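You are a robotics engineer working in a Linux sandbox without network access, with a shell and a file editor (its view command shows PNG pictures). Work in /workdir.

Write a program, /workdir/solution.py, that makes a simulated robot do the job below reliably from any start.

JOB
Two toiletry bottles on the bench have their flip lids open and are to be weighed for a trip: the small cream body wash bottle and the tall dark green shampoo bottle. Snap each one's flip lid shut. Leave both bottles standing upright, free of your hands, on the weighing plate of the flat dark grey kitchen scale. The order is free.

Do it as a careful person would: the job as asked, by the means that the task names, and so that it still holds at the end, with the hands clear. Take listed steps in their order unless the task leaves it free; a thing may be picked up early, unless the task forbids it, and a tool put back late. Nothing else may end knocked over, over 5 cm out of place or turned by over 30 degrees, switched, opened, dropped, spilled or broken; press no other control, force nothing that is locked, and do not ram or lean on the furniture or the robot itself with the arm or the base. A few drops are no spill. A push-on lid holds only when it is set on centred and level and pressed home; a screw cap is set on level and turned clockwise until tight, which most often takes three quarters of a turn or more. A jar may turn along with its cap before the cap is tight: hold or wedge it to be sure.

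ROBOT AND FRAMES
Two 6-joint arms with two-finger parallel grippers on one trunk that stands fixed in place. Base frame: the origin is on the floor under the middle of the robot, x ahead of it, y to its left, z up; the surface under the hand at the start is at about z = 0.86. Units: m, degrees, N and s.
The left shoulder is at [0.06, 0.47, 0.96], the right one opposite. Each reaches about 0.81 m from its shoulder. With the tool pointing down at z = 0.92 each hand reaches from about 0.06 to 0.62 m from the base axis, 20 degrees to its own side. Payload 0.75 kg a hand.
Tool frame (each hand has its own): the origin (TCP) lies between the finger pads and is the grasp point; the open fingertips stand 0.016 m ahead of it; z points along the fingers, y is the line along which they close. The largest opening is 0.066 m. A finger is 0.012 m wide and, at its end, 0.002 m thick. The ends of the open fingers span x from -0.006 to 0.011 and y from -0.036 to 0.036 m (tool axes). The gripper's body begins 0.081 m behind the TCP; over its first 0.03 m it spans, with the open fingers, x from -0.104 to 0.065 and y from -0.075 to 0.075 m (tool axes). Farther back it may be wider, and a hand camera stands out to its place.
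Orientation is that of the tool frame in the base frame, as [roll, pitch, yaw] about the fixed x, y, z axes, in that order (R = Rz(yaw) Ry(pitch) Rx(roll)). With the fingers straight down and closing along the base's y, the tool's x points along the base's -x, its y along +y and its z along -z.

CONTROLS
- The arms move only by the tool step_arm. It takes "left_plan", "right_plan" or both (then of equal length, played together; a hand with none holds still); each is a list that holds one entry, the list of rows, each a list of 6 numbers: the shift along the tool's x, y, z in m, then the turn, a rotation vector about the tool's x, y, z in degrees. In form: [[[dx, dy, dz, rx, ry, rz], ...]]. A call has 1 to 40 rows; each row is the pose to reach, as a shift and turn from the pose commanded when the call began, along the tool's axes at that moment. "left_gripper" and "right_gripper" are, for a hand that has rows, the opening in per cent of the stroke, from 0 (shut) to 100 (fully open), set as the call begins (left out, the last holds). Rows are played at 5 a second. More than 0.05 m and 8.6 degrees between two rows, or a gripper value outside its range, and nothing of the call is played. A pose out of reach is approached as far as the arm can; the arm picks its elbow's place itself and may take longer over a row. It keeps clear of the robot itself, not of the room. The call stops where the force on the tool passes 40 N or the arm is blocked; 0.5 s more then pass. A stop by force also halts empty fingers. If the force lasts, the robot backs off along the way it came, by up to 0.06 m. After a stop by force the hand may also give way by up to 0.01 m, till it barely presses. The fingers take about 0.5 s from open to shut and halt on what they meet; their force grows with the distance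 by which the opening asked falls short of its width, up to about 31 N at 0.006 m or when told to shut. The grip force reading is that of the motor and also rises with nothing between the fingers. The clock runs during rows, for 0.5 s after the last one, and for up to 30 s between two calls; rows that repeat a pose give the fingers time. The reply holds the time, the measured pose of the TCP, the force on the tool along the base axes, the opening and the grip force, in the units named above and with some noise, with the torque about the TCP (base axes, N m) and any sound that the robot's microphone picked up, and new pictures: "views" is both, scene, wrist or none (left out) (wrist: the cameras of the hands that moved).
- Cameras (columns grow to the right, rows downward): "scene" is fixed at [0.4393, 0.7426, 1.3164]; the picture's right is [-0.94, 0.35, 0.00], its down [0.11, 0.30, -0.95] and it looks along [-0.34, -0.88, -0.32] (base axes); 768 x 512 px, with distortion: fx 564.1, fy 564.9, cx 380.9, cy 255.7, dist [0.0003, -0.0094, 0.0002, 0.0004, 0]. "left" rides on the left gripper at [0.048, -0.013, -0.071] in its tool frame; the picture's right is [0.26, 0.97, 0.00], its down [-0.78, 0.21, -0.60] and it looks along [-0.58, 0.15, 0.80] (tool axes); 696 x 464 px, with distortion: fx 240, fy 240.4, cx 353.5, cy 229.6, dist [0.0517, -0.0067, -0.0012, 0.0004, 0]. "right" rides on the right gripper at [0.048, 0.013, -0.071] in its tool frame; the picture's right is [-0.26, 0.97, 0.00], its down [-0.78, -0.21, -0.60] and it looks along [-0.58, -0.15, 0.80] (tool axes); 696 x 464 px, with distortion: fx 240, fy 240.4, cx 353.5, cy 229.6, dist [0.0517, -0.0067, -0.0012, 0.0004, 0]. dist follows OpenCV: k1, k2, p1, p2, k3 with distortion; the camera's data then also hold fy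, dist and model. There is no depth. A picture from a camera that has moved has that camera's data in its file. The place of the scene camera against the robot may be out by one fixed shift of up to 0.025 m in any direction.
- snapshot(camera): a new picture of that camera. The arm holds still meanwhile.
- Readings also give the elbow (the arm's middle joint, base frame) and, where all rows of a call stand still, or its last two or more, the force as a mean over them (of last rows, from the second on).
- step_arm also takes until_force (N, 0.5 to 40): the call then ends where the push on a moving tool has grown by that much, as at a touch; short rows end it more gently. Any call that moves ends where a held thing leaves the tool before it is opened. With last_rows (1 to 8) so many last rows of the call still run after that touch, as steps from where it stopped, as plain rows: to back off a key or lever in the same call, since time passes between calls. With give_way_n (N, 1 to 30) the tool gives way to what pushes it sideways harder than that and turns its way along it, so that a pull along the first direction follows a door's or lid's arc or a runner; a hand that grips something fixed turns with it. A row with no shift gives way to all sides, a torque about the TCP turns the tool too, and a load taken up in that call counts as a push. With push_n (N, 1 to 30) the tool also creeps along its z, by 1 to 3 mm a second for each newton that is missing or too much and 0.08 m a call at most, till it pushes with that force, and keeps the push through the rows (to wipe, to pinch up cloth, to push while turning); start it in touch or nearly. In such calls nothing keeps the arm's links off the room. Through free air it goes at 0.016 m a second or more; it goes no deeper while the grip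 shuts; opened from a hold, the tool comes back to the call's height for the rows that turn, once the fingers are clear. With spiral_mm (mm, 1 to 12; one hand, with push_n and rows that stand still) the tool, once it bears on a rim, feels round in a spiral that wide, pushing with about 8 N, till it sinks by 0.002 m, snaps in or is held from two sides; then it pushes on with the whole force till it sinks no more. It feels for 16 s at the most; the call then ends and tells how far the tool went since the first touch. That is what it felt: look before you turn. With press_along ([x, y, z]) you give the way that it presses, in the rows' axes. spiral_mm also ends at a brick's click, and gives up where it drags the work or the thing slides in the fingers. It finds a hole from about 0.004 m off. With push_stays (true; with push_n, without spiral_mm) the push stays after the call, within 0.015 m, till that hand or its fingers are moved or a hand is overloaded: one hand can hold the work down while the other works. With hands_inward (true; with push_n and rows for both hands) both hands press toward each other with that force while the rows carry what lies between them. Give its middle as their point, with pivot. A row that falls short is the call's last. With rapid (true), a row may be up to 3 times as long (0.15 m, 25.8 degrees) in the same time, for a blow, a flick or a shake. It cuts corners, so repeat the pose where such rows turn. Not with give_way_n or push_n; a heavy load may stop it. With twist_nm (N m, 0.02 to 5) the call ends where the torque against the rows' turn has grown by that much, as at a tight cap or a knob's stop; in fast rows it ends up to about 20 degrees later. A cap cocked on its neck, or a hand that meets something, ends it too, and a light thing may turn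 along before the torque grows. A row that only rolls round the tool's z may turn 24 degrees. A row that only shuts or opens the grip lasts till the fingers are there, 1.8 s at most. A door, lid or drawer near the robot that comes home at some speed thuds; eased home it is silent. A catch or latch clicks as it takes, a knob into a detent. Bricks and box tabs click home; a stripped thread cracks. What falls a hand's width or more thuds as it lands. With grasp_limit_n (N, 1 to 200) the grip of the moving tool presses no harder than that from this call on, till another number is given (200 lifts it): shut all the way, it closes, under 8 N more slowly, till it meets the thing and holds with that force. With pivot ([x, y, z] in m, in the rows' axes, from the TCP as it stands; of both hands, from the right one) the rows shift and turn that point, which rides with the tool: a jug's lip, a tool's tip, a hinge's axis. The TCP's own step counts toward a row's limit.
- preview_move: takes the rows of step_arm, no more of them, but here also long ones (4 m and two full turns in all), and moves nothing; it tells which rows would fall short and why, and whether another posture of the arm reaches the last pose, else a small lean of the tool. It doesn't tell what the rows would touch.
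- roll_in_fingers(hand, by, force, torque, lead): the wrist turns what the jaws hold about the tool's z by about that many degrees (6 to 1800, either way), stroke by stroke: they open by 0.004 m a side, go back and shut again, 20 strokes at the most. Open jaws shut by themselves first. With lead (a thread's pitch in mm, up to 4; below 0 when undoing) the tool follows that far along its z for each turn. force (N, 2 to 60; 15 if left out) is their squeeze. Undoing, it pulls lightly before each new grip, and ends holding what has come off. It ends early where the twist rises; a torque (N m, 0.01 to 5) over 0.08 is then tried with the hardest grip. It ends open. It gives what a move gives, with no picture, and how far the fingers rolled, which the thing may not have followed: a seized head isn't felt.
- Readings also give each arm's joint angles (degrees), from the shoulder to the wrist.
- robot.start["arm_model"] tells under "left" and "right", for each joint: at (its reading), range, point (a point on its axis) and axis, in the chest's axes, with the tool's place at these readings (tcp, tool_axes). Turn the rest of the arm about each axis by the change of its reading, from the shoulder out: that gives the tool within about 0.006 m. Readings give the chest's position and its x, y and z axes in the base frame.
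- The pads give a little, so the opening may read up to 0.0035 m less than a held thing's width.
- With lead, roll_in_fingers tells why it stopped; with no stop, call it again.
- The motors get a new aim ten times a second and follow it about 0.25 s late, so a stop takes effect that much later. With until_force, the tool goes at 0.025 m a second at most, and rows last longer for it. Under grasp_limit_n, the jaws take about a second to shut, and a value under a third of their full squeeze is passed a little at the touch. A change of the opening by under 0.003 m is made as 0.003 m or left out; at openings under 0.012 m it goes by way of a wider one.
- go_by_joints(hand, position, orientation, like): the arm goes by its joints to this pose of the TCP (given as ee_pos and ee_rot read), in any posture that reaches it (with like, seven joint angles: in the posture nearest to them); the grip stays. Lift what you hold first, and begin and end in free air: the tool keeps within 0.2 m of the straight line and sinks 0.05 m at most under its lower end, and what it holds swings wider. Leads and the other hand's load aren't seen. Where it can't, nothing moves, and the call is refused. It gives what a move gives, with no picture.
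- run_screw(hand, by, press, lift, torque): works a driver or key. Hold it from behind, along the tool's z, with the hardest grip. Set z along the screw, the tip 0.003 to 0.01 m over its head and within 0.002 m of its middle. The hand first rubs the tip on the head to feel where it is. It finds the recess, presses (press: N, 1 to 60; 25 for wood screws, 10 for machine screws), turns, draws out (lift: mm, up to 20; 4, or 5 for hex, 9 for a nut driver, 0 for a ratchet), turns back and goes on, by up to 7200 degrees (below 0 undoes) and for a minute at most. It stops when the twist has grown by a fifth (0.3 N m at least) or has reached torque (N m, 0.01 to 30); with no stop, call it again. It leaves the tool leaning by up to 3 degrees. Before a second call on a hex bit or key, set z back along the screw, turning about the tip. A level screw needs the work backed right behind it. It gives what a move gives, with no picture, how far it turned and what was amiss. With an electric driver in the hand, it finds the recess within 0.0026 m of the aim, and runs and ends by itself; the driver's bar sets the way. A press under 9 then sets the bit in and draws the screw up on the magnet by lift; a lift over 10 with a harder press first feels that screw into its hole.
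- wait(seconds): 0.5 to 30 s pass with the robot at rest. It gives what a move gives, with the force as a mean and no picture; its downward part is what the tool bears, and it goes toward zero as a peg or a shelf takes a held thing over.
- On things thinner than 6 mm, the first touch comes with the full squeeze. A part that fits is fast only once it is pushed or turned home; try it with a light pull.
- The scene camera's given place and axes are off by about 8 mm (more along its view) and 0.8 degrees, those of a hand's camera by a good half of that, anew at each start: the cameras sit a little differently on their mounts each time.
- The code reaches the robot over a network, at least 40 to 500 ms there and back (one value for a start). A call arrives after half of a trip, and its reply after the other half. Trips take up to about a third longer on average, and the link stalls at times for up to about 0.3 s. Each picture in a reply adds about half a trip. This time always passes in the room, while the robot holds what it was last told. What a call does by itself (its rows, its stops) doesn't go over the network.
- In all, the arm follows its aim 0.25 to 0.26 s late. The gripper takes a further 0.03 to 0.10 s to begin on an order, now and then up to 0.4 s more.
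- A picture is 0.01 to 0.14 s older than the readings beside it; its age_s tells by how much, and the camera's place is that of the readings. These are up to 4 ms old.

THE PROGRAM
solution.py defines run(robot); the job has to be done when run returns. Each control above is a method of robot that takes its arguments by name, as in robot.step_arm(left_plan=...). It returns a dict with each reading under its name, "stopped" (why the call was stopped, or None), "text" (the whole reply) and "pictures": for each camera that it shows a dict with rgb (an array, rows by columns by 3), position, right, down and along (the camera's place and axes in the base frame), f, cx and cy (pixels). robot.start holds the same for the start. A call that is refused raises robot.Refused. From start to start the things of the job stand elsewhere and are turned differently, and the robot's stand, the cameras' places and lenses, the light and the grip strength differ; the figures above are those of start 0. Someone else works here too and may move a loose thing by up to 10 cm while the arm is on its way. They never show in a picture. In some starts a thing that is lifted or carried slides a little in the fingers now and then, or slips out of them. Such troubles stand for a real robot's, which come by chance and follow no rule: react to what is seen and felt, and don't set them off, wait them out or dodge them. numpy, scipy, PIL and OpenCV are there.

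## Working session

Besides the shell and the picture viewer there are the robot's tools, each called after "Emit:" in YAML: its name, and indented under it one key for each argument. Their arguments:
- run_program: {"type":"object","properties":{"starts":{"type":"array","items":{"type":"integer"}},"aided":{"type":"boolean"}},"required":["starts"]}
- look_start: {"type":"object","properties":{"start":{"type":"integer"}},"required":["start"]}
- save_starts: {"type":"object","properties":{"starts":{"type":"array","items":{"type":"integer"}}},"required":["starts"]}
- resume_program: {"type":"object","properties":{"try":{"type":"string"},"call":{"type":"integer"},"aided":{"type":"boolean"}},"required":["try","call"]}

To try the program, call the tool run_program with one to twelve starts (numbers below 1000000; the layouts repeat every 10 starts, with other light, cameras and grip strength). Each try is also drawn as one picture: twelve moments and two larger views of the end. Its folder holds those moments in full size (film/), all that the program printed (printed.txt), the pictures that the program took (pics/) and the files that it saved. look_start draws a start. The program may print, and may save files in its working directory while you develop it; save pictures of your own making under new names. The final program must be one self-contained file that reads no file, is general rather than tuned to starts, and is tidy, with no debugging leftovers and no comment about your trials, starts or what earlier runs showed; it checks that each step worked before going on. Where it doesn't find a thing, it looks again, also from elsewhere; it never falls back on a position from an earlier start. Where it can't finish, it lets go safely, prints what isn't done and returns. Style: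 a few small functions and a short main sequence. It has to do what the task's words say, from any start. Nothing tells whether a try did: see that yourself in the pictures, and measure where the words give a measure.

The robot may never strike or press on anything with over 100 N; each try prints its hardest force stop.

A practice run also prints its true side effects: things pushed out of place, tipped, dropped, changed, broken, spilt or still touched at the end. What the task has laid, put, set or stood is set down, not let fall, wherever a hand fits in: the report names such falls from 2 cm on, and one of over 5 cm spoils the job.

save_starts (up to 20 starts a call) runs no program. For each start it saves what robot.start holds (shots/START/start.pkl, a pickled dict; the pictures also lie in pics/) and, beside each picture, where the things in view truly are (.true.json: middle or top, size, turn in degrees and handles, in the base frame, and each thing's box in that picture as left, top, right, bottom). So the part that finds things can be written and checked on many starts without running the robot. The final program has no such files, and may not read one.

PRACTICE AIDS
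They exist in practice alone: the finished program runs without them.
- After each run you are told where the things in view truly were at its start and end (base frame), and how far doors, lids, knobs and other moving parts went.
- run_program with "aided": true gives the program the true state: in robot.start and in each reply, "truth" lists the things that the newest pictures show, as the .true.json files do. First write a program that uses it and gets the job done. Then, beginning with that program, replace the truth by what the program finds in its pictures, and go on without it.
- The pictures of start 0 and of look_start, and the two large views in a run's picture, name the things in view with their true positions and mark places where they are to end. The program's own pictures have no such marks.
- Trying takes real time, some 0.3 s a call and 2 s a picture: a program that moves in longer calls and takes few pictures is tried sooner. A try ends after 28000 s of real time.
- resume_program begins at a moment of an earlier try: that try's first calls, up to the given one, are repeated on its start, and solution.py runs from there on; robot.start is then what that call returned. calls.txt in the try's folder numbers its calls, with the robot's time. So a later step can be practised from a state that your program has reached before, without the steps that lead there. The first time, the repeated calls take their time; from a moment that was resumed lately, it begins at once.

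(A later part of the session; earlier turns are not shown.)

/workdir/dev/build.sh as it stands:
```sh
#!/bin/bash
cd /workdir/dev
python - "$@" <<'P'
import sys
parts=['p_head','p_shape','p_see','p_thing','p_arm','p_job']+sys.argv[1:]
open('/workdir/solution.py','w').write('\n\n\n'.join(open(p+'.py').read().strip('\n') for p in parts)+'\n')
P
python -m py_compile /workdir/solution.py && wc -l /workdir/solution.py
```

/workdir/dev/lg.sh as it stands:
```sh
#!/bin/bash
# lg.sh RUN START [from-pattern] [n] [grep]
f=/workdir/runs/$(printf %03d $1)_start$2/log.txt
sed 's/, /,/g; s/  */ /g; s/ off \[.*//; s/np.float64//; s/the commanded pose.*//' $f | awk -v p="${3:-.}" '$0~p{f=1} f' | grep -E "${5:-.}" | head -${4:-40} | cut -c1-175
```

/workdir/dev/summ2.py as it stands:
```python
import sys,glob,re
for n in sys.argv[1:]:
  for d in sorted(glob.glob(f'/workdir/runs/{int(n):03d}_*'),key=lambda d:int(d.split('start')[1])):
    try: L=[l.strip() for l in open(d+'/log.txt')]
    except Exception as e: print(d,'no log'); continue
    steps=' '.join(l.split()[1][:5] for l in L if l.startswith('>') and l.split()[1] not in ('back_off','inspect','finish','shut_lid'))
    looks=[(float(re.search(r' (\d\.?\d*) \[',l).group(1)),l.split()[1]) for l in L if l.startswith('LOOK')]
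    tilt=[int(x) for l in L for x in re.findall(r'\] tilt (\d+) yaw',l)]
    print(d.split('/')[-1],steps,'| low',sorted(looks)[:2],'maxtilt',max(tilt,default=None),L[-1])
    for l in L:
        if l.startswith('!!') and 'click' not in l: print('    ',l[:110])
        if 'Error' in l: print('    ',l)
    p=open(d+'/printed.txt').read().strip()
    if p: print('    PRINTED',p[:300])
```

```bash
cd /workdir/dev; cat p_shape.py p_see.py; cat lk.py
```

```text
# Shapes. A thing is a list of convex parts; its pose is x, y, z, two tilts, yaw and lid angle.
# A bottle's origin is the top of its collar, with x toward the hinge. The scale's origin is
# the middle of its top, with x toward the display.

HINGE = np.array([0.0155, 0.0, 0.001])
LAY = turn([0, np.pi / 2, 0])


def mesh(grid, weight=1.0, crease=0.0, solid=False, hinged=False):
    """The edges and faces of a part, from a stack of rings of points in mm."""
    grid = grid / 1000
    around, rise = np.roll(grid, -1, 1) - grid, np.diff(grid, axis=0)
    sides, end = unit(np.cross(around[1:] + around[:-1], rise)), np.tile(UP, (1, grid.shape[1], 1))
    faces = np.concatenate([-end, sides, end])
    flat = lambda *arrays: np.concatenate([a.reshape(-1, 3) for a in arrays])
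    one, other, planes = flat(faces[:-1], sides), flat(faces[1:], np.roll(sides, 1, 1)), flat(faces[1:], -UP)
    return SimpleNamespace(
        points=flat(grid + around / 2, grid[:-1] + rise / 2), steps=flat(around, rise), one=one, other=other,
        crease=crease * ((one * other).sum(1) < 0.6), weight=weight, solid=solid, hinged=hinged,
        planes=planes, offsets=(planes * flat(grid, grid[0, 0])).sum(1))


def loft(profile, power=2, count=32, centre=(0, 0, 0), **traits):
    """A part with superelliptic sections, from rows of height, half depth and half width in mm."""
    height, depth, width = np.array(profile, float).T
    levels = np.unique(np.concatenate([np.linspace(a, b, int((b - a) / 7) + 2) for a, b in zip(height, height[1:])]))
    rim = np.exp(1j * np.linspace(0, 2 * np.pi, 721))
    rim /= (abs(rim.real) ** power + abs(rim.imag) ** power) ** (1 / power)
    length = np.r_[0, np.cumsum(np.hypot(np.diff(rim.real) * depth.max(), np.diff(rim.imag) * width.max()))]
    rim = np.interp(np.arange(count) / count * length[-1], length, rim)
    x, y = np.outer(np.interp(levels, height, depth), rim.real), np.outer(np.interp(levels, height, width), rim.imag)
    return mesh(np.stack(np.broadcast_arrays(x, y, levels[:, None]), -1) + centre, **traits)


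def bottle_parts(height, profile):
    cap = dict(weight=1.5, crease=0.6, solid=True)
    return [loft(profile, 2.6, centre=(0, 0, -height)),
            loft([(-18.6, 15.2, 15.2), (0, 15.2, 15.2)], **cap),
            loft([(0.5, 15.2, 15.2), (7.5, 15.2, 15.2)], hinged=True, **cap),
            loft([(4.3, 3, 5.5), (6.5, 3, 5.5)], 8, 12, (-16.2, 0, 0), hinged=True, **cap)]


def laid_down(part):
    """The part as it is when its bottle lies on its broad side, with the cap toward x."""
    turned = {key: value @ LAY.T for key, value in vars(part).items() if np.ndim(value) == 2}
    return SimpleNamespace(**{**vars(part), **turned, "hinged": False})


def wedge(side, left, right, front, flare):
    """An open finger's end, or the hole in its inner face, in the tool frame."""
    inner = 33.9 - 0.07 * front
    tip = [(x, inner, front) for x in np.linspace(left, right, 4)] + [(x, inner + 0.3, front) for x in (right, left)]
    taper = [(x, 0.07, -1) for x in np.linspace(-0.31, 0.225, 4)] + [(x, flare, -1) for x in (0.225, -0.31)]
    grid = tip + np.linspace(front + 20, 0, 13)[:, None, None] * taper
    return mesh((grid * [1, side, 1])[:, ::side], crease=0.3)


FINGERS = [wedge(side, *shape) for shape in ((-2.6, 7.6, 17, 0.36), (1.7, 1.9, -1.6, 0.07)) for side in (1, -1)]
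SCALE = [loft([(-5, 108.6, 83.3), (-2, 109.3, 84.3)], 13, 96),
         loft([(-1, 12.6, 30.9), (-0.9, 12.6, 30.9)], 20, 28, (86, 0, 0), weight=1.5),
         loft([(-1, 8.5, 8.5), (1, 8.5, 8.5)], 2, 16, (85.5, 54.6, 0), weight=0.7)]
BODY_WASH = bottle_parts(127, [(0, 15, 26), (8, 18.2, 29.7), (55, 18.5, 30), (70, 18, 28.8), (85, 16.2, 26),
                               (97, 13.3, 21.5), (108, 11, 15)])
SHAMPOO = bottle_parts(197, [(0, 21, 30), (8, 25, 34), (155, 25.2, 33.7), (165, 23, 30.7), (173, 18.5, 24.5),
                             (178, 13.5, 17)])


def frames(pose):
    """Rotation and origin of the fixed parts and of the hinged ones."""
    rot, lid = turn([pose[3], pose[4], 0]) @ turn(UP * pose[5]), turn([0, pose[6], 0])
    return (rot, pose[:3]), (rot @ lid, pose[:3] + rot @ (HINGE - lid @ HINGE))


def outline(parts, pose, eye):
    """Middles, extents, weights and part numbers of the edges that can be seen from the eye."""
    placed, pieces = frames(pose), []
    for number, part in enumerate(parts):
        rot, origin = placed[part.hinged]
        ray = (eye - origin) @ rot - part.points
        one, other = (part.one * ray).sum(1) > 0, (part.other * ray).sum(1) > 0
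        weight = np.where(one != other, 1, part.crease * one) * part.weight
        i = np.flatnonzero(weight)
        pieces.append((part.points[i] @ rot.T + origin, part.steps[i] @ rot.T, weight[i], np.full(len(i), number)))
    points, steps, weights, numbers = (np.concatenate(column) for column in zip(*pieces))
    seen = np.ones(len(points), bool)
    for number, part in enumerate(parts):
        if part.solid:
            rot, origin = placed[part.hinged]
            normals = rot @ part.planes.T
            slope = (eye - points) @ normals + 1e-12
            cut = (part.offsets - 2e-4 - (points - origin) @ normals) / slope
            seen &= (numbers == number) | (np.where(slope < 0, cut, 0).max(1) > np.where(slope > 0, cut, 1).min(1))
    return points[seen], steps[seen], weights[seen], numbers[seen]
# Seeing. Outlines are fitted to a picture's edges; pixels are complex numbers, column + i row.

PAD = 120


def edge_field(rgb):
    """Edge strength against the local contrast, as a vector at twice the edge's angle."""
    mix = np.float32([[1, 1, 1], [2.25, 0, -2.25], [-1.125, 2.25, -1.125]]) / 3
    image = cv2.GaussianBlur(np.float32(rgb) @ mix.T, (0, 0), 0.7)
    slope = (cv2.Scharr(image, -1, 1, 0) + 1j * cv2.Scharr(image, -1, 0, 1)) / 32
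    doubled, energy = -(slope**2).sum(-1), (abs(slope) ** 2).sum(-1)
    field = cv2.GaussianBlur(np.dstack([doubled.real, doubled.imag]), (0, 0), 0.6)
    return field / (0.7 * np.linalg.norm(field, axis=2) + cv2.GaussianBlur(energy, (0, 0), 3) + 4)[..., None]


def sample(image, pixels):
    if not pixels.size:
        return np.zeros(pixels.shape + image.shape[2:])
    return cv2.remap(image, np.float32(pixels.real), np.float32(pixels.imag), cv2.INTER_LINEAR)


def ranked(guesses):
    return [pose for _, pose in sorted(guesses, key=lambda guess: -guess[0])]


class View:
    """A hand camera's picture and place. What lies behind the hidden sets of points is left out."""

    def __init__(self, picture, eye, axes, hidden=()):
        self.picture, self.eye, self.axes, self.hidden = picture, eye, axes, hidden
        self.field, free = edge_field(picture["rgb"]), np.ones(picture["rgb"].shape[:2], np.uint8)
        for pixels in map(self.project, hidden):
            cv2.fillConvexPoly(free, cv2.convexHull(np.int32(np.c_[pixels.real, pixels.imag])), 0)
        self.free = cv2.erode(free, np.ones((5, 5)))
        angles = np.arange(8) * np.pi / 4
        votes = np.maximum(self.field @ np.float32([np.cos(angles), np.sin(angles)]), 0) ** 2
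        votes = cv2.GaussianBlur(cv2.dilate(votes, np.ones((3, 3))), (0, 0), 1.2)
        votes = (votes - cv2.blur(votes, (21, 21))) * self.free[..., None]
        self.votes = np.pad(votes, [(PAD, PAD), (PAD, PAD), (0, 0)])

    def halved(self):
        """The same view at half the size, where outlines are drawn in from farther off."""
        small = dict(self.picture, rgb=cv2.pyrDown(self.picture["rgb"]))
        small.update({key: small[key] / 2 for key in ("f", "fy", "cx", "cy")})
        return View(small, self.eye, self.axes, self.hidden)

    def project(self, points):
        lens, local = self.picture, (points - self.eye) @ self.axes
        z = (local[..., 0] + 1j * local[..., 1]) / np.maximum(local[..., 2], 1e-3)
        (k1, k2, p1, p2), r2 = lens["dist"][:4], np.minimum(abs(z) ** 2, 4)
        z = z * (1 + k1 * r2 + k2 * r2**2) + 2 * r2 * (p2 + 1j * p1) + z * z * (p2 - 1j * p1)
        return lens["f"] * z.real + lens["cx"] + 1j * (lens["fy"] * z.imag + lens["cy"])

    def ray(self, pixels):
        lens = self.picture
        bent = (pixels.real - lens["cx"]) / lens["f"] + 1j * (pixels.imag - lens["cy"]) / lens["fy"]
        z = bent
        for _ in range(4):
            z = bent / (1 + lens["dist"][0] * abs(z) ** 2 + lens["dist"][1] * abs(z) ** 4)
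        return unit(np.stack([z.real, z.imag, np.ones_like(z.real)], -1) @ self.axes.T)

    def trace(self, parts, pose):
        """The outline in the picture."""
        points, steps, weights, numbers = outline(parts, pose, self.eye)
        pixels, runs = self.project(points), self.project(points + steps / 2) - self.project(points - steps / 2)
        lengths = weights * np.minimum(abs(runs), 12)
        return SimpleNamespace(points=points, numbers=numbers, pixels=pixels, along=runs / (abs(runs) + 1e-9),
                               lengths=lengths, weights=lengths * sample(self.free, pixels[:, None])[:, 0])

    def across(self, line, offsets):
        """How well the picture's edges agree with the outline, at offsets across it."""
        along = line.along[:, None]
        field = sample(self.field, line.pixels[:, None] + 1j * along * offsets)
        return field[..., 0] * (along**2).real + field[..., 1] * (along**2).imag

    def slide(self, parts, pose, reach):
        """The vote for the best shift of the outline by up to reach pixels, and the pose so shifted."""
        line, (rows, columns) = self.trace(parts, pose), self.votes.shape[:2]
        u, v = np.int32(line.pixels.real + PAD + 0.5), np.int32(line.pixels.imag + PAD + 0.5)
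        inside = (u >= reach) & (u < columns - reach) & (v >= reach) & (v < rows - reach)
        cells = (v * columns + u) * 8 + np.int32(np.round(np.angle(line.along) * 8 / np.pi)) % 8
        du, dv = (g.ravel() for g in np.mgrid[-reach:reach + 1:2, -reach:reach + 1:2])
        votes = line.lengths[inside] @ self.votes.take(cells[inside, None] + (dv * columns + du) * 8)
        best = votes.argmax()
        ray = self.ray(self.project(pose[:3]) + du[best] + 1j * dv[best])
        shifted = np.r_[self.eye + ray * np.linalg.norm(pose[:3] - self.eye), pose[3:]]
        return votes[best] / max(line.lengths.sum(), 1), shifted

    def refine(self, parts, pose, prior, spread):
        """Draws the outline onto the nearest edges, with the pose tied to the prior by its spread."""
        for reach in (5, 4, 3, 3, 2, 2, 1.5, 1.2, 1.2):
            line, offsets = self.trace(parts, pose), np.arange(-2 * reach - 1, 2 * reach + 1.1, 0.5)
            odds = np.maximum(self.across(line, offsets), 0) ** 4 * np.exp(-0.5 * (offsets / reach) ** 2)
            total = odds.sum(1) + 1e-9
            shift = odds @ offsets / total
            blur = odds @ offsets**2 / total - shift**2
            trust = line.weights / 8 * total / (total + 0.06) / (blur + 0.5) / (1 + (shift / reach) ** 2)
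            rot, lever = frames(pose)[0][0], line.points - pose[:3]
            hinged = np.array([part.hinged for part in parts])[line.numbers, None]
            moves = [axis + 0 * lever for axis in np.eye(3)]
            moves += [np.cross(axis, lever) for axis in (*np.eye(3)[:2], rot[:, 2])]
            moves += [np.cross(rot[:, 1], lever - rot @ HINGE) * hinged]
            slopes = ((self.project(line.points + 1e-5 * np.array(moves)) - line.pixels) / (1e-5j * line.along)).real
            pose = pose + np.linalg.solve(slopes * trust @ slopes.T + np.diag(spread**-2),
                                          slopes * trust @ shift + (prior - pose) / spread**2)
            pose[6] = np.clip(pose[6], 0, np.radians(150))
        return self.judge(parts, pose, np.sum(((pose - prior) / spread) ** 2))

    def judge(self, parts, pose, stretch):
        """A fit: the edge contrast on each part, on the two main ones (match) and summed (merit)."""
        line = self.trace(parts, pose)
        edges = self.across(line, np.array([0, -0.7, 0.7, -5, -3.5, 3.5, 5]))
        contrast = edges[:, :3].max(1) - 0.7 * np.maximum(edges[:, 3:].mean(1), 0)
        groups = line.numbers * 4 + np.int32(np.round(np.angle(line.along) * 4 / np.pi)) % 4
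        sums, lengths = (np.bincount(groups, w, 4 * len(parts)) for w in (line.weights * contrast, line.weights))
        logs, counts = np.log(np.maximum(sums / (lengths + 1), 0.05)), lengths / (lengths + 15)
        mean = lambda some: np.exp((logs[some] @ counts[some] - 1) / (counts[some].sum() + 0.33))
        return SimpleNamespace(pose=pose, match=np.sqrt(mean(slice(4)) * mean(slice(4, 8))), whole=mean(slice(None)),
                               merit=line.weights @ (contrast - 0.25) - stretch)


def find_mount(picture, eye, axes):
    """The camera's true place and axes on its hand, from the open fingers in its picture."""
    view, rest, spread = View(picture, eye, axes), np.zeros(7), np.array([0.005] * 3 + [0.008] * 4)
    shifts = product([-0.008, -0.003, 0.003, 0.008], [-0.008, -0.003, 0.003, 0.008], np.arange(-3, 4) * 0.004)
    guesses = ranked(view.slide(FINGERS, np.r_[shift, rest[3:]], 8) for shift in shifts)
    fits = [view.refine(FINGERS, pose, rest, spread) for pose in guesses[:20]]
    rot, origin = frames(max(fits, key=lambda fit: fit.whole).pose)[0]
    return (eye - origin) @ rot, rot.T @ axes


def finger_hulls(width):
    """Points that enclose each finger at this opening, in the tool frame."""
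    tips = [part.points[part.points[:, 2].argmax()] for part in FINGERS[:2]]
    return [np.r_[part.points, 1.7 * part.points - 0.7 * tip] - [0, np.sign(tip[1]) * (STROKE - width) / 2, 0]
            for part, tip in zip(FINGERS, tips)]
from lib import *
import glob
def entry(run,start,i,_c={}):
    k=(run,start)
    if k not in _c: _c[k]=pickle.load(open(f'/workdir/runs/{int(run):03d}_start{start}/log.pkl','rb'))
    return _c[k] if i is None else _c[k][i]
NP={t.name:t.parts for t in (*things(),things()[0].fallen,things()[1].fallen)}
def view_of(e): return View(e['picture'],e['eye'],e['axes'],[np.float64(h) for h in e['hidden']])
if __name__=='__main__':
    ims=[]
    for a in sys.argv[1:]:
        full=a.endswith('f'); run,start,i=map(int,a.rstrip('f').split(':')); e=entry(run,start,i); v=view_of(e); p=e.get('fit'); p=e.get('prior') if p is None else p
        if full or p is None:
            im=cv2.resize(e['picture']['rgb'][...,::-1],(450,300)); im=cv2.copyMakeBorder(im,75,75,0,0,0)
            if p is not None: paint(im,v,NP[e['name']],p,450/696,(0,-116))
            cv2.putText(im,a,(2,12),0,.5,(255,255,255)); ims.append(im)
        else: ims.append(show(v,NP[e['name']],p,450,text=a))
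    cv2.imwrite('w.png',mosaic(ims,3))
```

```bash
cd /workdir/dev; ./build.sh p_tip p_log
```

```text
997 /workdir/solution.py
```

Emit:
run_program:
  starts: [110,111,112,113,114,115]
  aided: true

```text
start 110: the program ran to its end; ended at 345 s after 170 calls; force stops 0; side effects: none; picture: runs/016_start110/film.png
truly, at the start (base frame, m): body wash bottle flip lid middle [0.314, 0.333, 1.002], turned to 110.0 degrees (shut 0.0, open 150.0); body wash bottle middle [0.32, 0.31, 0.923], turned 15.0 degrees; kitchen scale pan top [0.35, 0.072, 0.878], turned 180.0 degrees; shampoo bottle flip lid middle [0.334, -0.097, 1.072], turned to 110.0 degrees (shut 0.0, open 150.0); shampoo bottle middle [0.327, -0.074, 0.958], turned -162.0 degrees; kitchen scale tare button middle [0.295, 0.176, 0.879], slid to -0.0 (shut 0.0, open 0.002); clothespin middle [0.483, -0.371, 0.869], turned -89.0 degrees; clothespin jaw middle [0.503, -0.372, 0.869], turned to -0.0 degrees (shut 0.0, open 14.0); clothespin middle [0.511, -0.375, 0.869], turned -88.0 degrees; clothespin jaw middle [0.531, -0.367, 0.869], turned to -0.0 degrees (shut 0.0, open 14.0); kitchen scale middle [0.35, 0.09, 0.869], turned 180.0 degrees; clothespin jaw middle [0.475, -0.277, 0.869], turned to -0.0 degrees (shut 0.0, open 14.0); clothespin middle [0.539, -0.37, 0.869], turned -87.0 degrees; clothespin middle [0.483, -0.28, 0.869], turned -86.0 degrees; peg tray middle [0.53, -0.325, 0.872], turned -90.0 degrees; clothespin jaw middle [0.559, -0.37, 0.869], turned to -0.0 degrees (shut 0.0, open 14.0)
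truly, at the end (base frame, m): body wash bottle flip lid middle [0.382, 0.104, 1.009], turned to 0.0 degrees (shut 0.0, open 150.0); body wash bottle middle [0.382, 0.105, 0.941], turned 8.0 degrees; kitchen scale pan top [0.35, 0.072, 0.878], turned 180.0 degrees; shampoo bottle flip lid middle [0.334, -0.097, 1.072], turned to 110.0 degrees (shut 0.0, open 150.0); shampoo bottle middle [0.327, -0.074, 0.958], turned -162.0 degrees; kitchen scale tare button middle [0.295, 0.176, 0.879], slid to -0.0 (shut 0.0, open 0.002)
truly, parts that move: body wash bottle flip lid turns from 0 (shut) to 150 (open) degrees: 110 at the start, -0 to 110 on the way, 0 at the end; shampoo bottle flip lid turns from 0 (shut) to 150 (open) degrees: 110 at the start, 110 to 110 on the way, 110 at the end; kitchen scale tare button slides from 0 (shut) to 2 (open) mm: -0 at the start, -0 to -0 on the way, -0 at the end; clothespin jaw turns from 0 (shut) to 14 (open) degrees: -0 at the start, -0 to -0 on the way, -0 at the end; clothespin jaw turns from 0 (shut) to 14 (open) degrees: -0 at the start, -0 to -0 on the way, -0 at the end; clothespin jaw turns from 0 (shut) to 14 (open) degrees: -0 at the start, -0 to -0 on the way, -0 at the end; clothespin jaw turns from 0 (shut) to 14 (open) degrees: -0 at the start, -0 to -0 on the way, -0 at the end; clothespin jaw turns from 0 (shut) to 14 (open) degrees: -0 at the start, -0 to -0 on the way, -0 at the end
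TIP body wash 59

start 111: the program ran to its end; ended at 299 s after 131 calls; force stops 0; side effects: shampoo tipped; shampoo was dropped, not set down; shampoo bottle was let fall 5 cm into its place; picture: runs/016_start111/film.png
truly, at the start (base frame, m): body wash bottle flip lid middle [0.353, 0.393, 1.002], turned to 110.0 degrees (shut 0.0, open 150.0); body wash bottle middle [0.331, 0.402, 0.923], turned -111.0 degrees; kitchen scale pan top [0.4, 0.122, 0.878], turned 180.0 degrees; shampoo bottle flip lid middle [0.341, -0.058, 1.072], turned to 110.0 degrees (shut 0.0, open 150.0); shampoo bottle middle [0.365, -0.058, 0.958], turned 89.0 degrees; kitchen scale tare button middle [0.345, 0.226, 0.879], slid to -0.0 (shut 0.0, open 0.002); kitchen scale middle [0.4, 0.14, 0.869], turned 180.0 degrees; clothespin middle [0.533, -0.321, 0.869], turned -89.0 degrees; clothespin jaw middle [0.553, -0.322, 0.869], turned to -0.0 degrees (shut 0.0, open 14.0); clothespin middle [0.561, -0.325, 0.869], turned -88.0 degrees; clothespin jaw middle [0.581, -0.317, 0.869], turned to -0.0 degrees (shut 0.0, open 14.0); clothespin middle [0.589, -0.32, 0.869], turned -87.0 degrees; clothespin jaw middle [0.609, -0.32, 0.869], turned to -0.0 degrees (shut 0.0, open 14.0); peg tray middle [0.58, -0.275, 0.872], turned -90.0 degrees
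truly, at the end (base frame, m): body wash bottle flip lid middle [0.353, 0.393, 1.002], turned to 110.0 degrees (shut 0.0, open 150.0); body wash bottle middle [0.331, 0.402, 0.923], turned -111.0 degrees; kitchen scale pan top [0.4, 0.122, 0.878], turned 180.0 degrees; shampoo bottle flip lid middle [0.583, -0.048, 0.927], turned to -0.0 degrees (shut 0.0, open 150.0); shampoo bottle middle [0.483, -0.052, 0.905], turned 90.0 degrees; kitchen scale tare button middle [0.345, 0.226, 0.879], slid to -0.0 (shut 0.0, open 0.002); kitchen scale middle [0.4, 0.14, 0.869], turned 180.0 degrees
truly, parts that move: body wash bottle flip lid turns from 0 (shut) to 150 (open) degrees: 110 at the start, 110 to 110 on the way, 110 at the end; shampoo bottle flip lid turns from 0 (shut) to 150 (open) degrees: 110 at the start, -0 to 110 on the way, -0 at the end; kitchen scale tare button slides from 0 (shut) to 2 (open) mm: -0 at the start, -0 to -0 on the way, -0 at the end; clothespin jaw turns from 0 (shut) to 14 (open) degrees: -0 at the start, -0 to -0 on the way, -0 at the end; clothespin jaw turns from 0 (shut) to 14 (open) degrees: -0 at the start, -0 to -0 on the way, -0 at the end; clothespin jaw turns from 0 (shut) to 14 (open) degrees: -0 at the start, -0 to -0 on the way, -0 at the end; clothespin jaw turns from 0 (shut) to 14 (open) degrees: -0 at the start, -0 to -0 on the way, -0 at the end; clothespin jaw turns from 0 (shut) to 14 (open) degrees: -0 at the start, -0 to -0 on the way, -0 at the end
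TIP shampoo 2
Not done: test (the shampoo was not found)

start 112: the program ran to its end; ended at 322 s after 129 calls; force stops 0; side effects: shampoo tipped; picture: runs/016_start112/film.png
truly, at the start (base frame, m): body wash bottle flip lid middle [0.403, 0.31, 1.002], turned to 110.0 degrees (shut 0.0, open 150.0); body wash bottle middle [0.379, 0.313, 0.923], turned -97.0 degrees; kitchen scale pan top [0.4, 0.072, 0.878], turned 180.0 degrees; shampoo bottle flip lid middle [0.354, -0.094, 1.072], turned to 110.0 degrees (shut 0.0, open 150.0); shampoo bottle middle [0.338, -0.076, 0.958], turned -138.0 degrees; kitchen scale tare button middle [0.345, 0.176, 0.879], slid to -0.0 (shut 0.0, open 0.002); kitchen scale middle [0.4, 0.09, 0.869], turned 180.0 degrees; clothespin middle [0.533, -0.371, 0.869], turned -89.0 degrees; clothespin jaw middle [0.553, -0.372, 0.869], turned to -0.0 degrees (shut 0.0, open 14.0); clothespin middle [0.561, -0.375, 0.869], turned -88.0 degrees; clothespin jaw middle [0.581, -0.367, 0.869], turned to -0.0 degrees (shut 0.0, open 14.0); clothespin middle [0.589, -0.37, 0.869], turned -87.0 degrees; peg tray middle [0.58, -0.325, 0.872], turned -90.0 degrees; clothespin jaw middle [0.609, -0.37, 0.869], turned to -0.0 degrees (shut 0.0, open 14.0); clothespin middle [0.617, -0.374, 0.869], turned -94.0 degrees; clothespin jaw middle [0.581, -0.276, 0.869], turned to -0.0 degrees (shut 0.0, open 14.0)
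truly, at the end (base frame, m): body wash bottle flip lid middle [0.403, 0.31, 1.002], turned to 110.0 degrees (shut 0.0, open 150.0); body wash bottle middle [0.379, 0.313, 0.923], turned -97.0 degrees; kitchen scale pan top [0.4, 0.072, 0.878], turned 180.0 degrees; shampoo bottle flip lid middle [0.204, -0.214, 0.886], turned to 0.0 degrees (shut 0.0, open 150.0); shampoo bottle middle [0.294, -0.165, 0.885], turned 118.0 degrees; kitchen scale tare button middle [0.345, 0.176, 0.879], slid to -0.0 (shut 0.0, open 0.002)
truly, parts that move: body wash bottle flip lid turns from 0 (shut) to 150 (open) degrees: 110 at the start, 110 to 110 on the way, 110 at the end; shampoo bottle flip lid turns from 0 (shut) to 150 (open) degrees: 110 at the start, 0 to 110 on the way, 0 at the end; kitchen scale tare button slides from 0 (shut) to 2 (open) mm: -0 at the start, -0 to -0 on the way, -0 at the end; clothespin jaw turns from 0 (shut) to 14 (open) degrees: -0 at the start, -0 to -0 on the way, -0 at the end; clothespin jaw turns from 0 (shut) to 14 (open) degrees: -0 at the start, -0 to -0 on the way, -0 at the end; clothespin jaw turns from 0 (shut) to 14 (open) degrees: -0 at the start, -0 to -0 on the way, -0 at the end; clothespin jaw turns from 0 (shut) to 14 (open) degrees: -0 at the start, -0 to -0 on the way, -0 at the end; clothespin jaw turns from 0 (shut) to 14 (open) degrees: -0 at the start, -0 to -0 on the way, -0 at the end
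TIP shampoo 215
Not done: test (the shampoo was not found)

start 113: the program ran to its end; ended at 285 s after 116 calls; force stops 0; side effects: shampoo tipped; peg tray was pushed out of place; shampoo was dropped, not set down; shampoo bottle was let fall 7 cm into its place; picture: runs/016_start113/film.png
truly, at the start (base frame, m): body wash bottle flip lid middle [0.389, 0.384, 1.002], turned to 110.0 degrees (shut 0.0, open 150.0); body wash bottle middle [0.413, 0.382, 0.923], turned 85.0 degrees; kitchen scale pan top [0.4, 0.172, 0.878], turned 180.0 degrees; shampoo bottle flip lid middle [0.386, -0.117, 1.072], turned to 110.0 degrees (shut 0.0, open 150.0); shampoo bottle middle [0.408, -0.108, 0.958], turned 112.0 degrees; kitchen scale tare button middle [0.345, 0.276, 0.879], slid to -0.0 (shut 0.0, open 0.002); kitchen scale middle [0.4, 0.19, 0.869], turned 180.0 degrees
truly, at the end (base frame, m): body wash bottle flip lid middle [0.389, 0.384, 1.002], turned to 110.0 degrees (shut 0.0, open 150.0); body wash bottle middle [0.413, 0.382, 0.923], turned 85.0 degrees; kitchen scale pan top [0.4, 0.172, 0.878], turned 180.0 degrees; shampoo bottle flip lid middle [0.658, -0.123, 0.886], turned to 0.0 degrees (shut 0.0, open 150.0); shampoo bottle middle [0.556, -0.136, 0.885], turned -83.0 degrees; kitchen scale tare button middle [0.345, 0.276, 0.879], slid to -0.0 (shut 0.0, open 0.002); kitchen scale middle [0.4, 0.19, 0.869], turned 180.0 degrees
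truly, parts that move: body wash bottle flip lid turns from 0 (shut) to 150 (open) degrees: 110 at the start, 110 to 110 on the way, 110 at the end; shampoo bottle flip lid turns from 0 (shut) to 150 (open) degrees: 110 at the start, 0 to 110 on the way, 0 at the end; kitchen scale tare button slides from 0 (shut) to 2 (open) mm: -0 at the start, -0 to -0 on the way, -0 at the end; clothespin jaw turns from 0 (shut) to 14 (open) degrees: -0 at the start, -0 to -0 on the way, -0 at the end; clothespin jaw turns from 0 (shut) to 14 (open) degrees: -0 at the start, -0 to -0 on the way, -0 at the end; clothespin jaw turns from 0 (shut) to 14 (open) degrees: -0 at the start, -0 to -0 on the way, -0 at the end; clothespin jaw turns from 0 (shut) to 14 (open) degrees: -0 at the start, -0 to -0 on the way, -0 at the end; clothespin jaw turns from 0 (shut) to 14 (open) degrees: -0 at the start, -0 to -0 on the way, -0 at the end
TIP shampoo 17
Not done: test (the shampoo was not found)

start 114: the program ran to its end; ended at 298 s after 119 calls; force stops 0; side effects: bottle tipped; bottle was dropped, not set down; body wash bottle was let fall 5 cm into its place; picture: runs/016_start114/film.png
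truly, at the start (base frame, m): body wash bottle flip lid middle [0.322, 0.362, 1.002], turned to 110.0 degrees (shut 0.0, open 150.0); body wash bottle middle [0.315, 0.339, 0.923], turned -17.0 degrees; kitchen scale pan top [0.35, 0.022, 0.878], turned 180.0 degrees; shampoo bottle flip lid middle [0.355, -0.142, 1.072], turned to 110.0 degrees (shut 0.0, open 150.0); shampoo bottle middle [0.359, -0.166, 0.958], turned 10.0 degrees; kitchen scale tare button middle [0.295, 0.126, 0.879], slid to -0.0 (shut 0.0, open 0.002); clothespin jaw middle [0.475, -0.418, 0.869], turned to -0.0 degrees (shut 0.0, open 14.0); clothespin middle [0.483, -0.421, 0.869], turned -89.0 degrees; clothespin jaw middle [0.503, -0.422, 0.869], turned to -0.0 degrees (shut 0.0, open 14.0); clothespin middle [0.511, -0.425, 0.869], turned -88.0 degrees; clothespin jaw middle [0.475, -0.327, 0.869], turned to -0.0 degrees (shut 0.0, open 14.0); kitchen scale middle [0.35, 0.04, 0.869], turned 180.0 degrees; clothespin middle [0.483, -0.33, 0.869], turned -86.0 degrees; clothespin jaw middle [0.531, -0.417, 0.869], turned to -0.0 degrees (shut 0.0, open 14.0); clothespin middle [0.539, -0.42, 0.869], turned -87.0 degrees; clothespin jaw middle [0.503, -0.322, 0.869], turned to -0.0 degrees (shut 0.0, open 14.0)
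truly, at the end (base frame, m): body wash bottle flip lid middle [0.26, 0.205, 0.879], turned to 0.1 degrees (shut 0.0, open 150.0); body wash bottle middle [0.287, 0.267, 0.879], turned -24.0 degrees; kitchen scale pan top [0.35, 0.022, 0.878], turned 180.0 degrees; shampoo bottle flip lid middle [0.355, -0.142, 1.072], turned to 110.0 degrees (shut 0.0, open 150.0); shampoo bottle middle [0.359, -0.166, 0.958], turned 10.0 degrees; kitchen scale tare button middle [0.295, 0.126, 0.879], slid to -0.0 (shut 0.0, open 0.002)
truly, parts that move: body wash bottle flip lid turns from 0 (shut) to 150 (open) degrees: 110 at the start, -0 to 110 on the way, 0.1 at the end; shampoo bottle flip lid turns from 0 (shut) to 150 (open) degrees: 110 at the start, 110 to 110 on the way, 110 at the end; kitchen scale tare button slides from 0 (shut) to 2 (open) mm: -0 at the start, -0 to -0 on the way, -0 at the end; clothespin jaw turns from 0 (shut) to 14 (open) degrees: -0 at the start, -0 to -0 on the way, -0 at the end; clothespin jaw turns from 0 (shut) to 14 (open) degrees: -0 at the start, -0 to -0 on the way, -0 at the end; clothespin jaw turns from 0 (shut) to 14 (open) degrees: -0 at the start, -0 to -0 on the way, -0 at the end; clothespin jaw turns from 0 (shut) to 14 (open) degrees: -0 at the start, -0 to -0 on the way, -0 at the end; clothespin jaw turns from 0 (shut) to 14 (open) degrees: -0 at the start, -0 to -0 on the way, -0 at the end
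TIP body wash 233
Not done: test (the body wash was not found)

start 115: the program ran to its end; ended at 291 s after 115 calls; force stops 0; side effects: bottle tipped; bottle was dropped, not set down; picture: runs/016_start115/film.png
truly, at the start (base frame, m): body wash bottle flip lid middle [0.471, 0.261, 1.002], turned to 110.0 degrees (shut 0.0, open 150.0); body wash bottle middle [0.447, 0.256, 0.923], turned -79.0 degrees; kitchen scale pan top [0.4, 0.072, 0.878], turned 180.0 degrees; shampoo bottle flip lid middle [0.299, -0.214, 1.072], turned to 110.0 degrees (shut 0.0, open 150.0); shampoo bottle middle [0.321, -0.204, 0.958], turned 115.0 degrees; clothespin jaw middle [0.525, -0.368, 0.869], turned to -0.0 degrees (shut 0.0, open 14.0); clothespin middle [0.533, -0.371, 0.869], turned -89.0 degrees; clothespin jaw middle [0.553, -0.372, 0.869], turned to -0.0 degrees (shut 0.0, open 14.0); clothespin middle [0.561, -0.375, 0.869], turned -88.0 degrees; rechargeable battery middle [0.56, 0.627, 0.889], turned -90.0 degrees; kitchen scale tare button middle [0.345, 0.176, 0.879], slid to -0.0 (shut 0.0, open 0.002); clothespin jaw middle [0.525, -0.277, 0.869], turned to -0.0 degrees (shut 0.0, open 14.0); clothespin jaw middle [0.581, -0.367, 0.869], turned to -0.0 degrees (shut 0.0, open 14.0); yellow washcloth middle [0.593, 0.463, 0.863], its own corners [[0.498, 0.55, 0.863], [0.505, 0.373, 0.863], [0.682, 0.379, 0.864], [0.676, 0.555, 0.863]], 100% lying open; clothespin middle [0.533, -0.28, 0.869], turned -86.0 degrees; rechargeable battery middle [0.56, 0.66, 0.889], turned -90.0 degrees
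truly, at the end (base frame, m): body wash bottle flip lid middle [0.565, 0.144, 0.877], turned to 0.0 degrees (shut 0.0, open 150.0); body wash bottle middle [0.538, 0.206, 0.879], turned -156.0 degrees; kitchen scale pan top [0.4, 0.072, 0.878], turned -180.0 degrees; shampoo bottle flip lid middle [0.299, -0.214, 1.072], turned to 110.0 degrees (shut 0.0, open 150.0); shampoo bottle middle [0.321, -0.204, 0.958], turned 115.0 degrees; kitchen scale tare button middle [0.345, 0.176, 0.879], slid to -0.0 (shut 0.0, open 0.002)
truly, parts that move: body wash bottle flip lid turns from 0 (shut) to 150 (open) degrees: 110 at the start, -0 to 110 on the way, 0 at the end; shampoo bottle flip lid turns from 0 (shut) to 150 (open) degrees: 110 at the start, 110 to 110 on the way, 110 at the end; clothespin jaw turns from 0 (shut) to 14 (open) degrees: -0 at the start, -0 to -0 on the way, -0 at the end; clothespin jaw turns from 0 (shut) to 14 (open) degrees: -0 at the start, -0 to -0 on the way, -0 at the end; kitchen scale tare button slides from 0 (shut) to 2 (open) mm: -0 at the start, -0 to -0 on the way, -0 at the end; clothespin jaw turns from 0 (shut) to 14 (open) degrees: -0 at the start, -0 to -0 on the way, -0 at the end; clothespin jaw turns from 0 (shut) to 14 (open) degrees: -0 at the start, -0 to -0 on the way, -0 at the end; clothespin jaw turns from 0 (shut) to 14 (open) degrees: -0 at the start, -0 to -0 on the way, -0 at the end
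TIP body wash 295
Not done: test (the body wash was not found)
```

```bash
cd /workdir/dev; python summ2.py 16; ./lg.sh 16 110 "> transfer" 400 "^ *(>|LOOK|search|grip|!!|axes)" | head -60
```

```text
016_start110 disco disco disco appro raise press weigh appro disco stand appro weigh appro trans | low [(0.0, '27'), (0.0, '28')] maxtilt 90 END real 334 cpu 68
    PRINTED TIP body wash 59
016_start111 disco disco disco appro raise weigh appro disco | low [(0.0, '26'), (0.0, '27')] maxtilt 77 END real 340 cpu 98
    PRINTED TIP shampoo 2
Not done: test (the shampoo was not found)
016_start112 disco disco disco appro raise weigh appro disco | low [(0.0, '26'), (0.0, '27')] maxtilt 90 END real 366 cpu 103
    PRINTED TIP shampoo 215
Not done: test (the shampoo was not found)
016_start113 disco disco disco appro raise weigh appro disco | low [(0.0, '26'), (0.0, '27')] maxtilt 90 END real 350 cpu 103
    PRINTED TIP shampoo 17
Not done: test (the shampoo was not found)
016_start114 disco disco disco appro raise weigh appro disco | low [(0.0, '26'), (0.0, '27')] maxtilt 90 END real 331 cpu 96
     !! left 99.5 stopped in row 2 (left hand): the held thing left the tool; the commanded pose is now the measure
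    PRINTED TIP body wash 233
Not done: test (the body wash was not found)
016_start115 disco disco disco appro raise weigh appro disco | low [(0.0, '28'), (0.0, '29')] maxtilt 92 END real 343 cpu 99
    PRINTED TIP body wash 295
Not done: test (the body wash was not found)
 > transfer body wash
 > back_off body wash
 grip 0.066 0.0659 0.1 T [0.382,0.105] [0.878,1.005] tilt 0 yaw 98 lid 0.0
 LOOK 56 l body wash 0.46 [0.3856,0.1087,1.0042] tilt [0.1,0.3] yaw 98 lid 0.6 | T [0.382,0.105] [0.878,1.005] tilt 0 yaw 98 lid 0.0
```

```bash
cd /workdir/dev; for s in 111 112 113 114 115; do echo == $s; ./lg.sh 16 $s "> transfer" 400 "^ *(>|LOOK|search|grip|!!|axes)" | grep -v "LOOK.* 0 \[" | cut -c1-130 | head -22; done
```

```text
== 111
== 112
== 113
== 114
== 115
```

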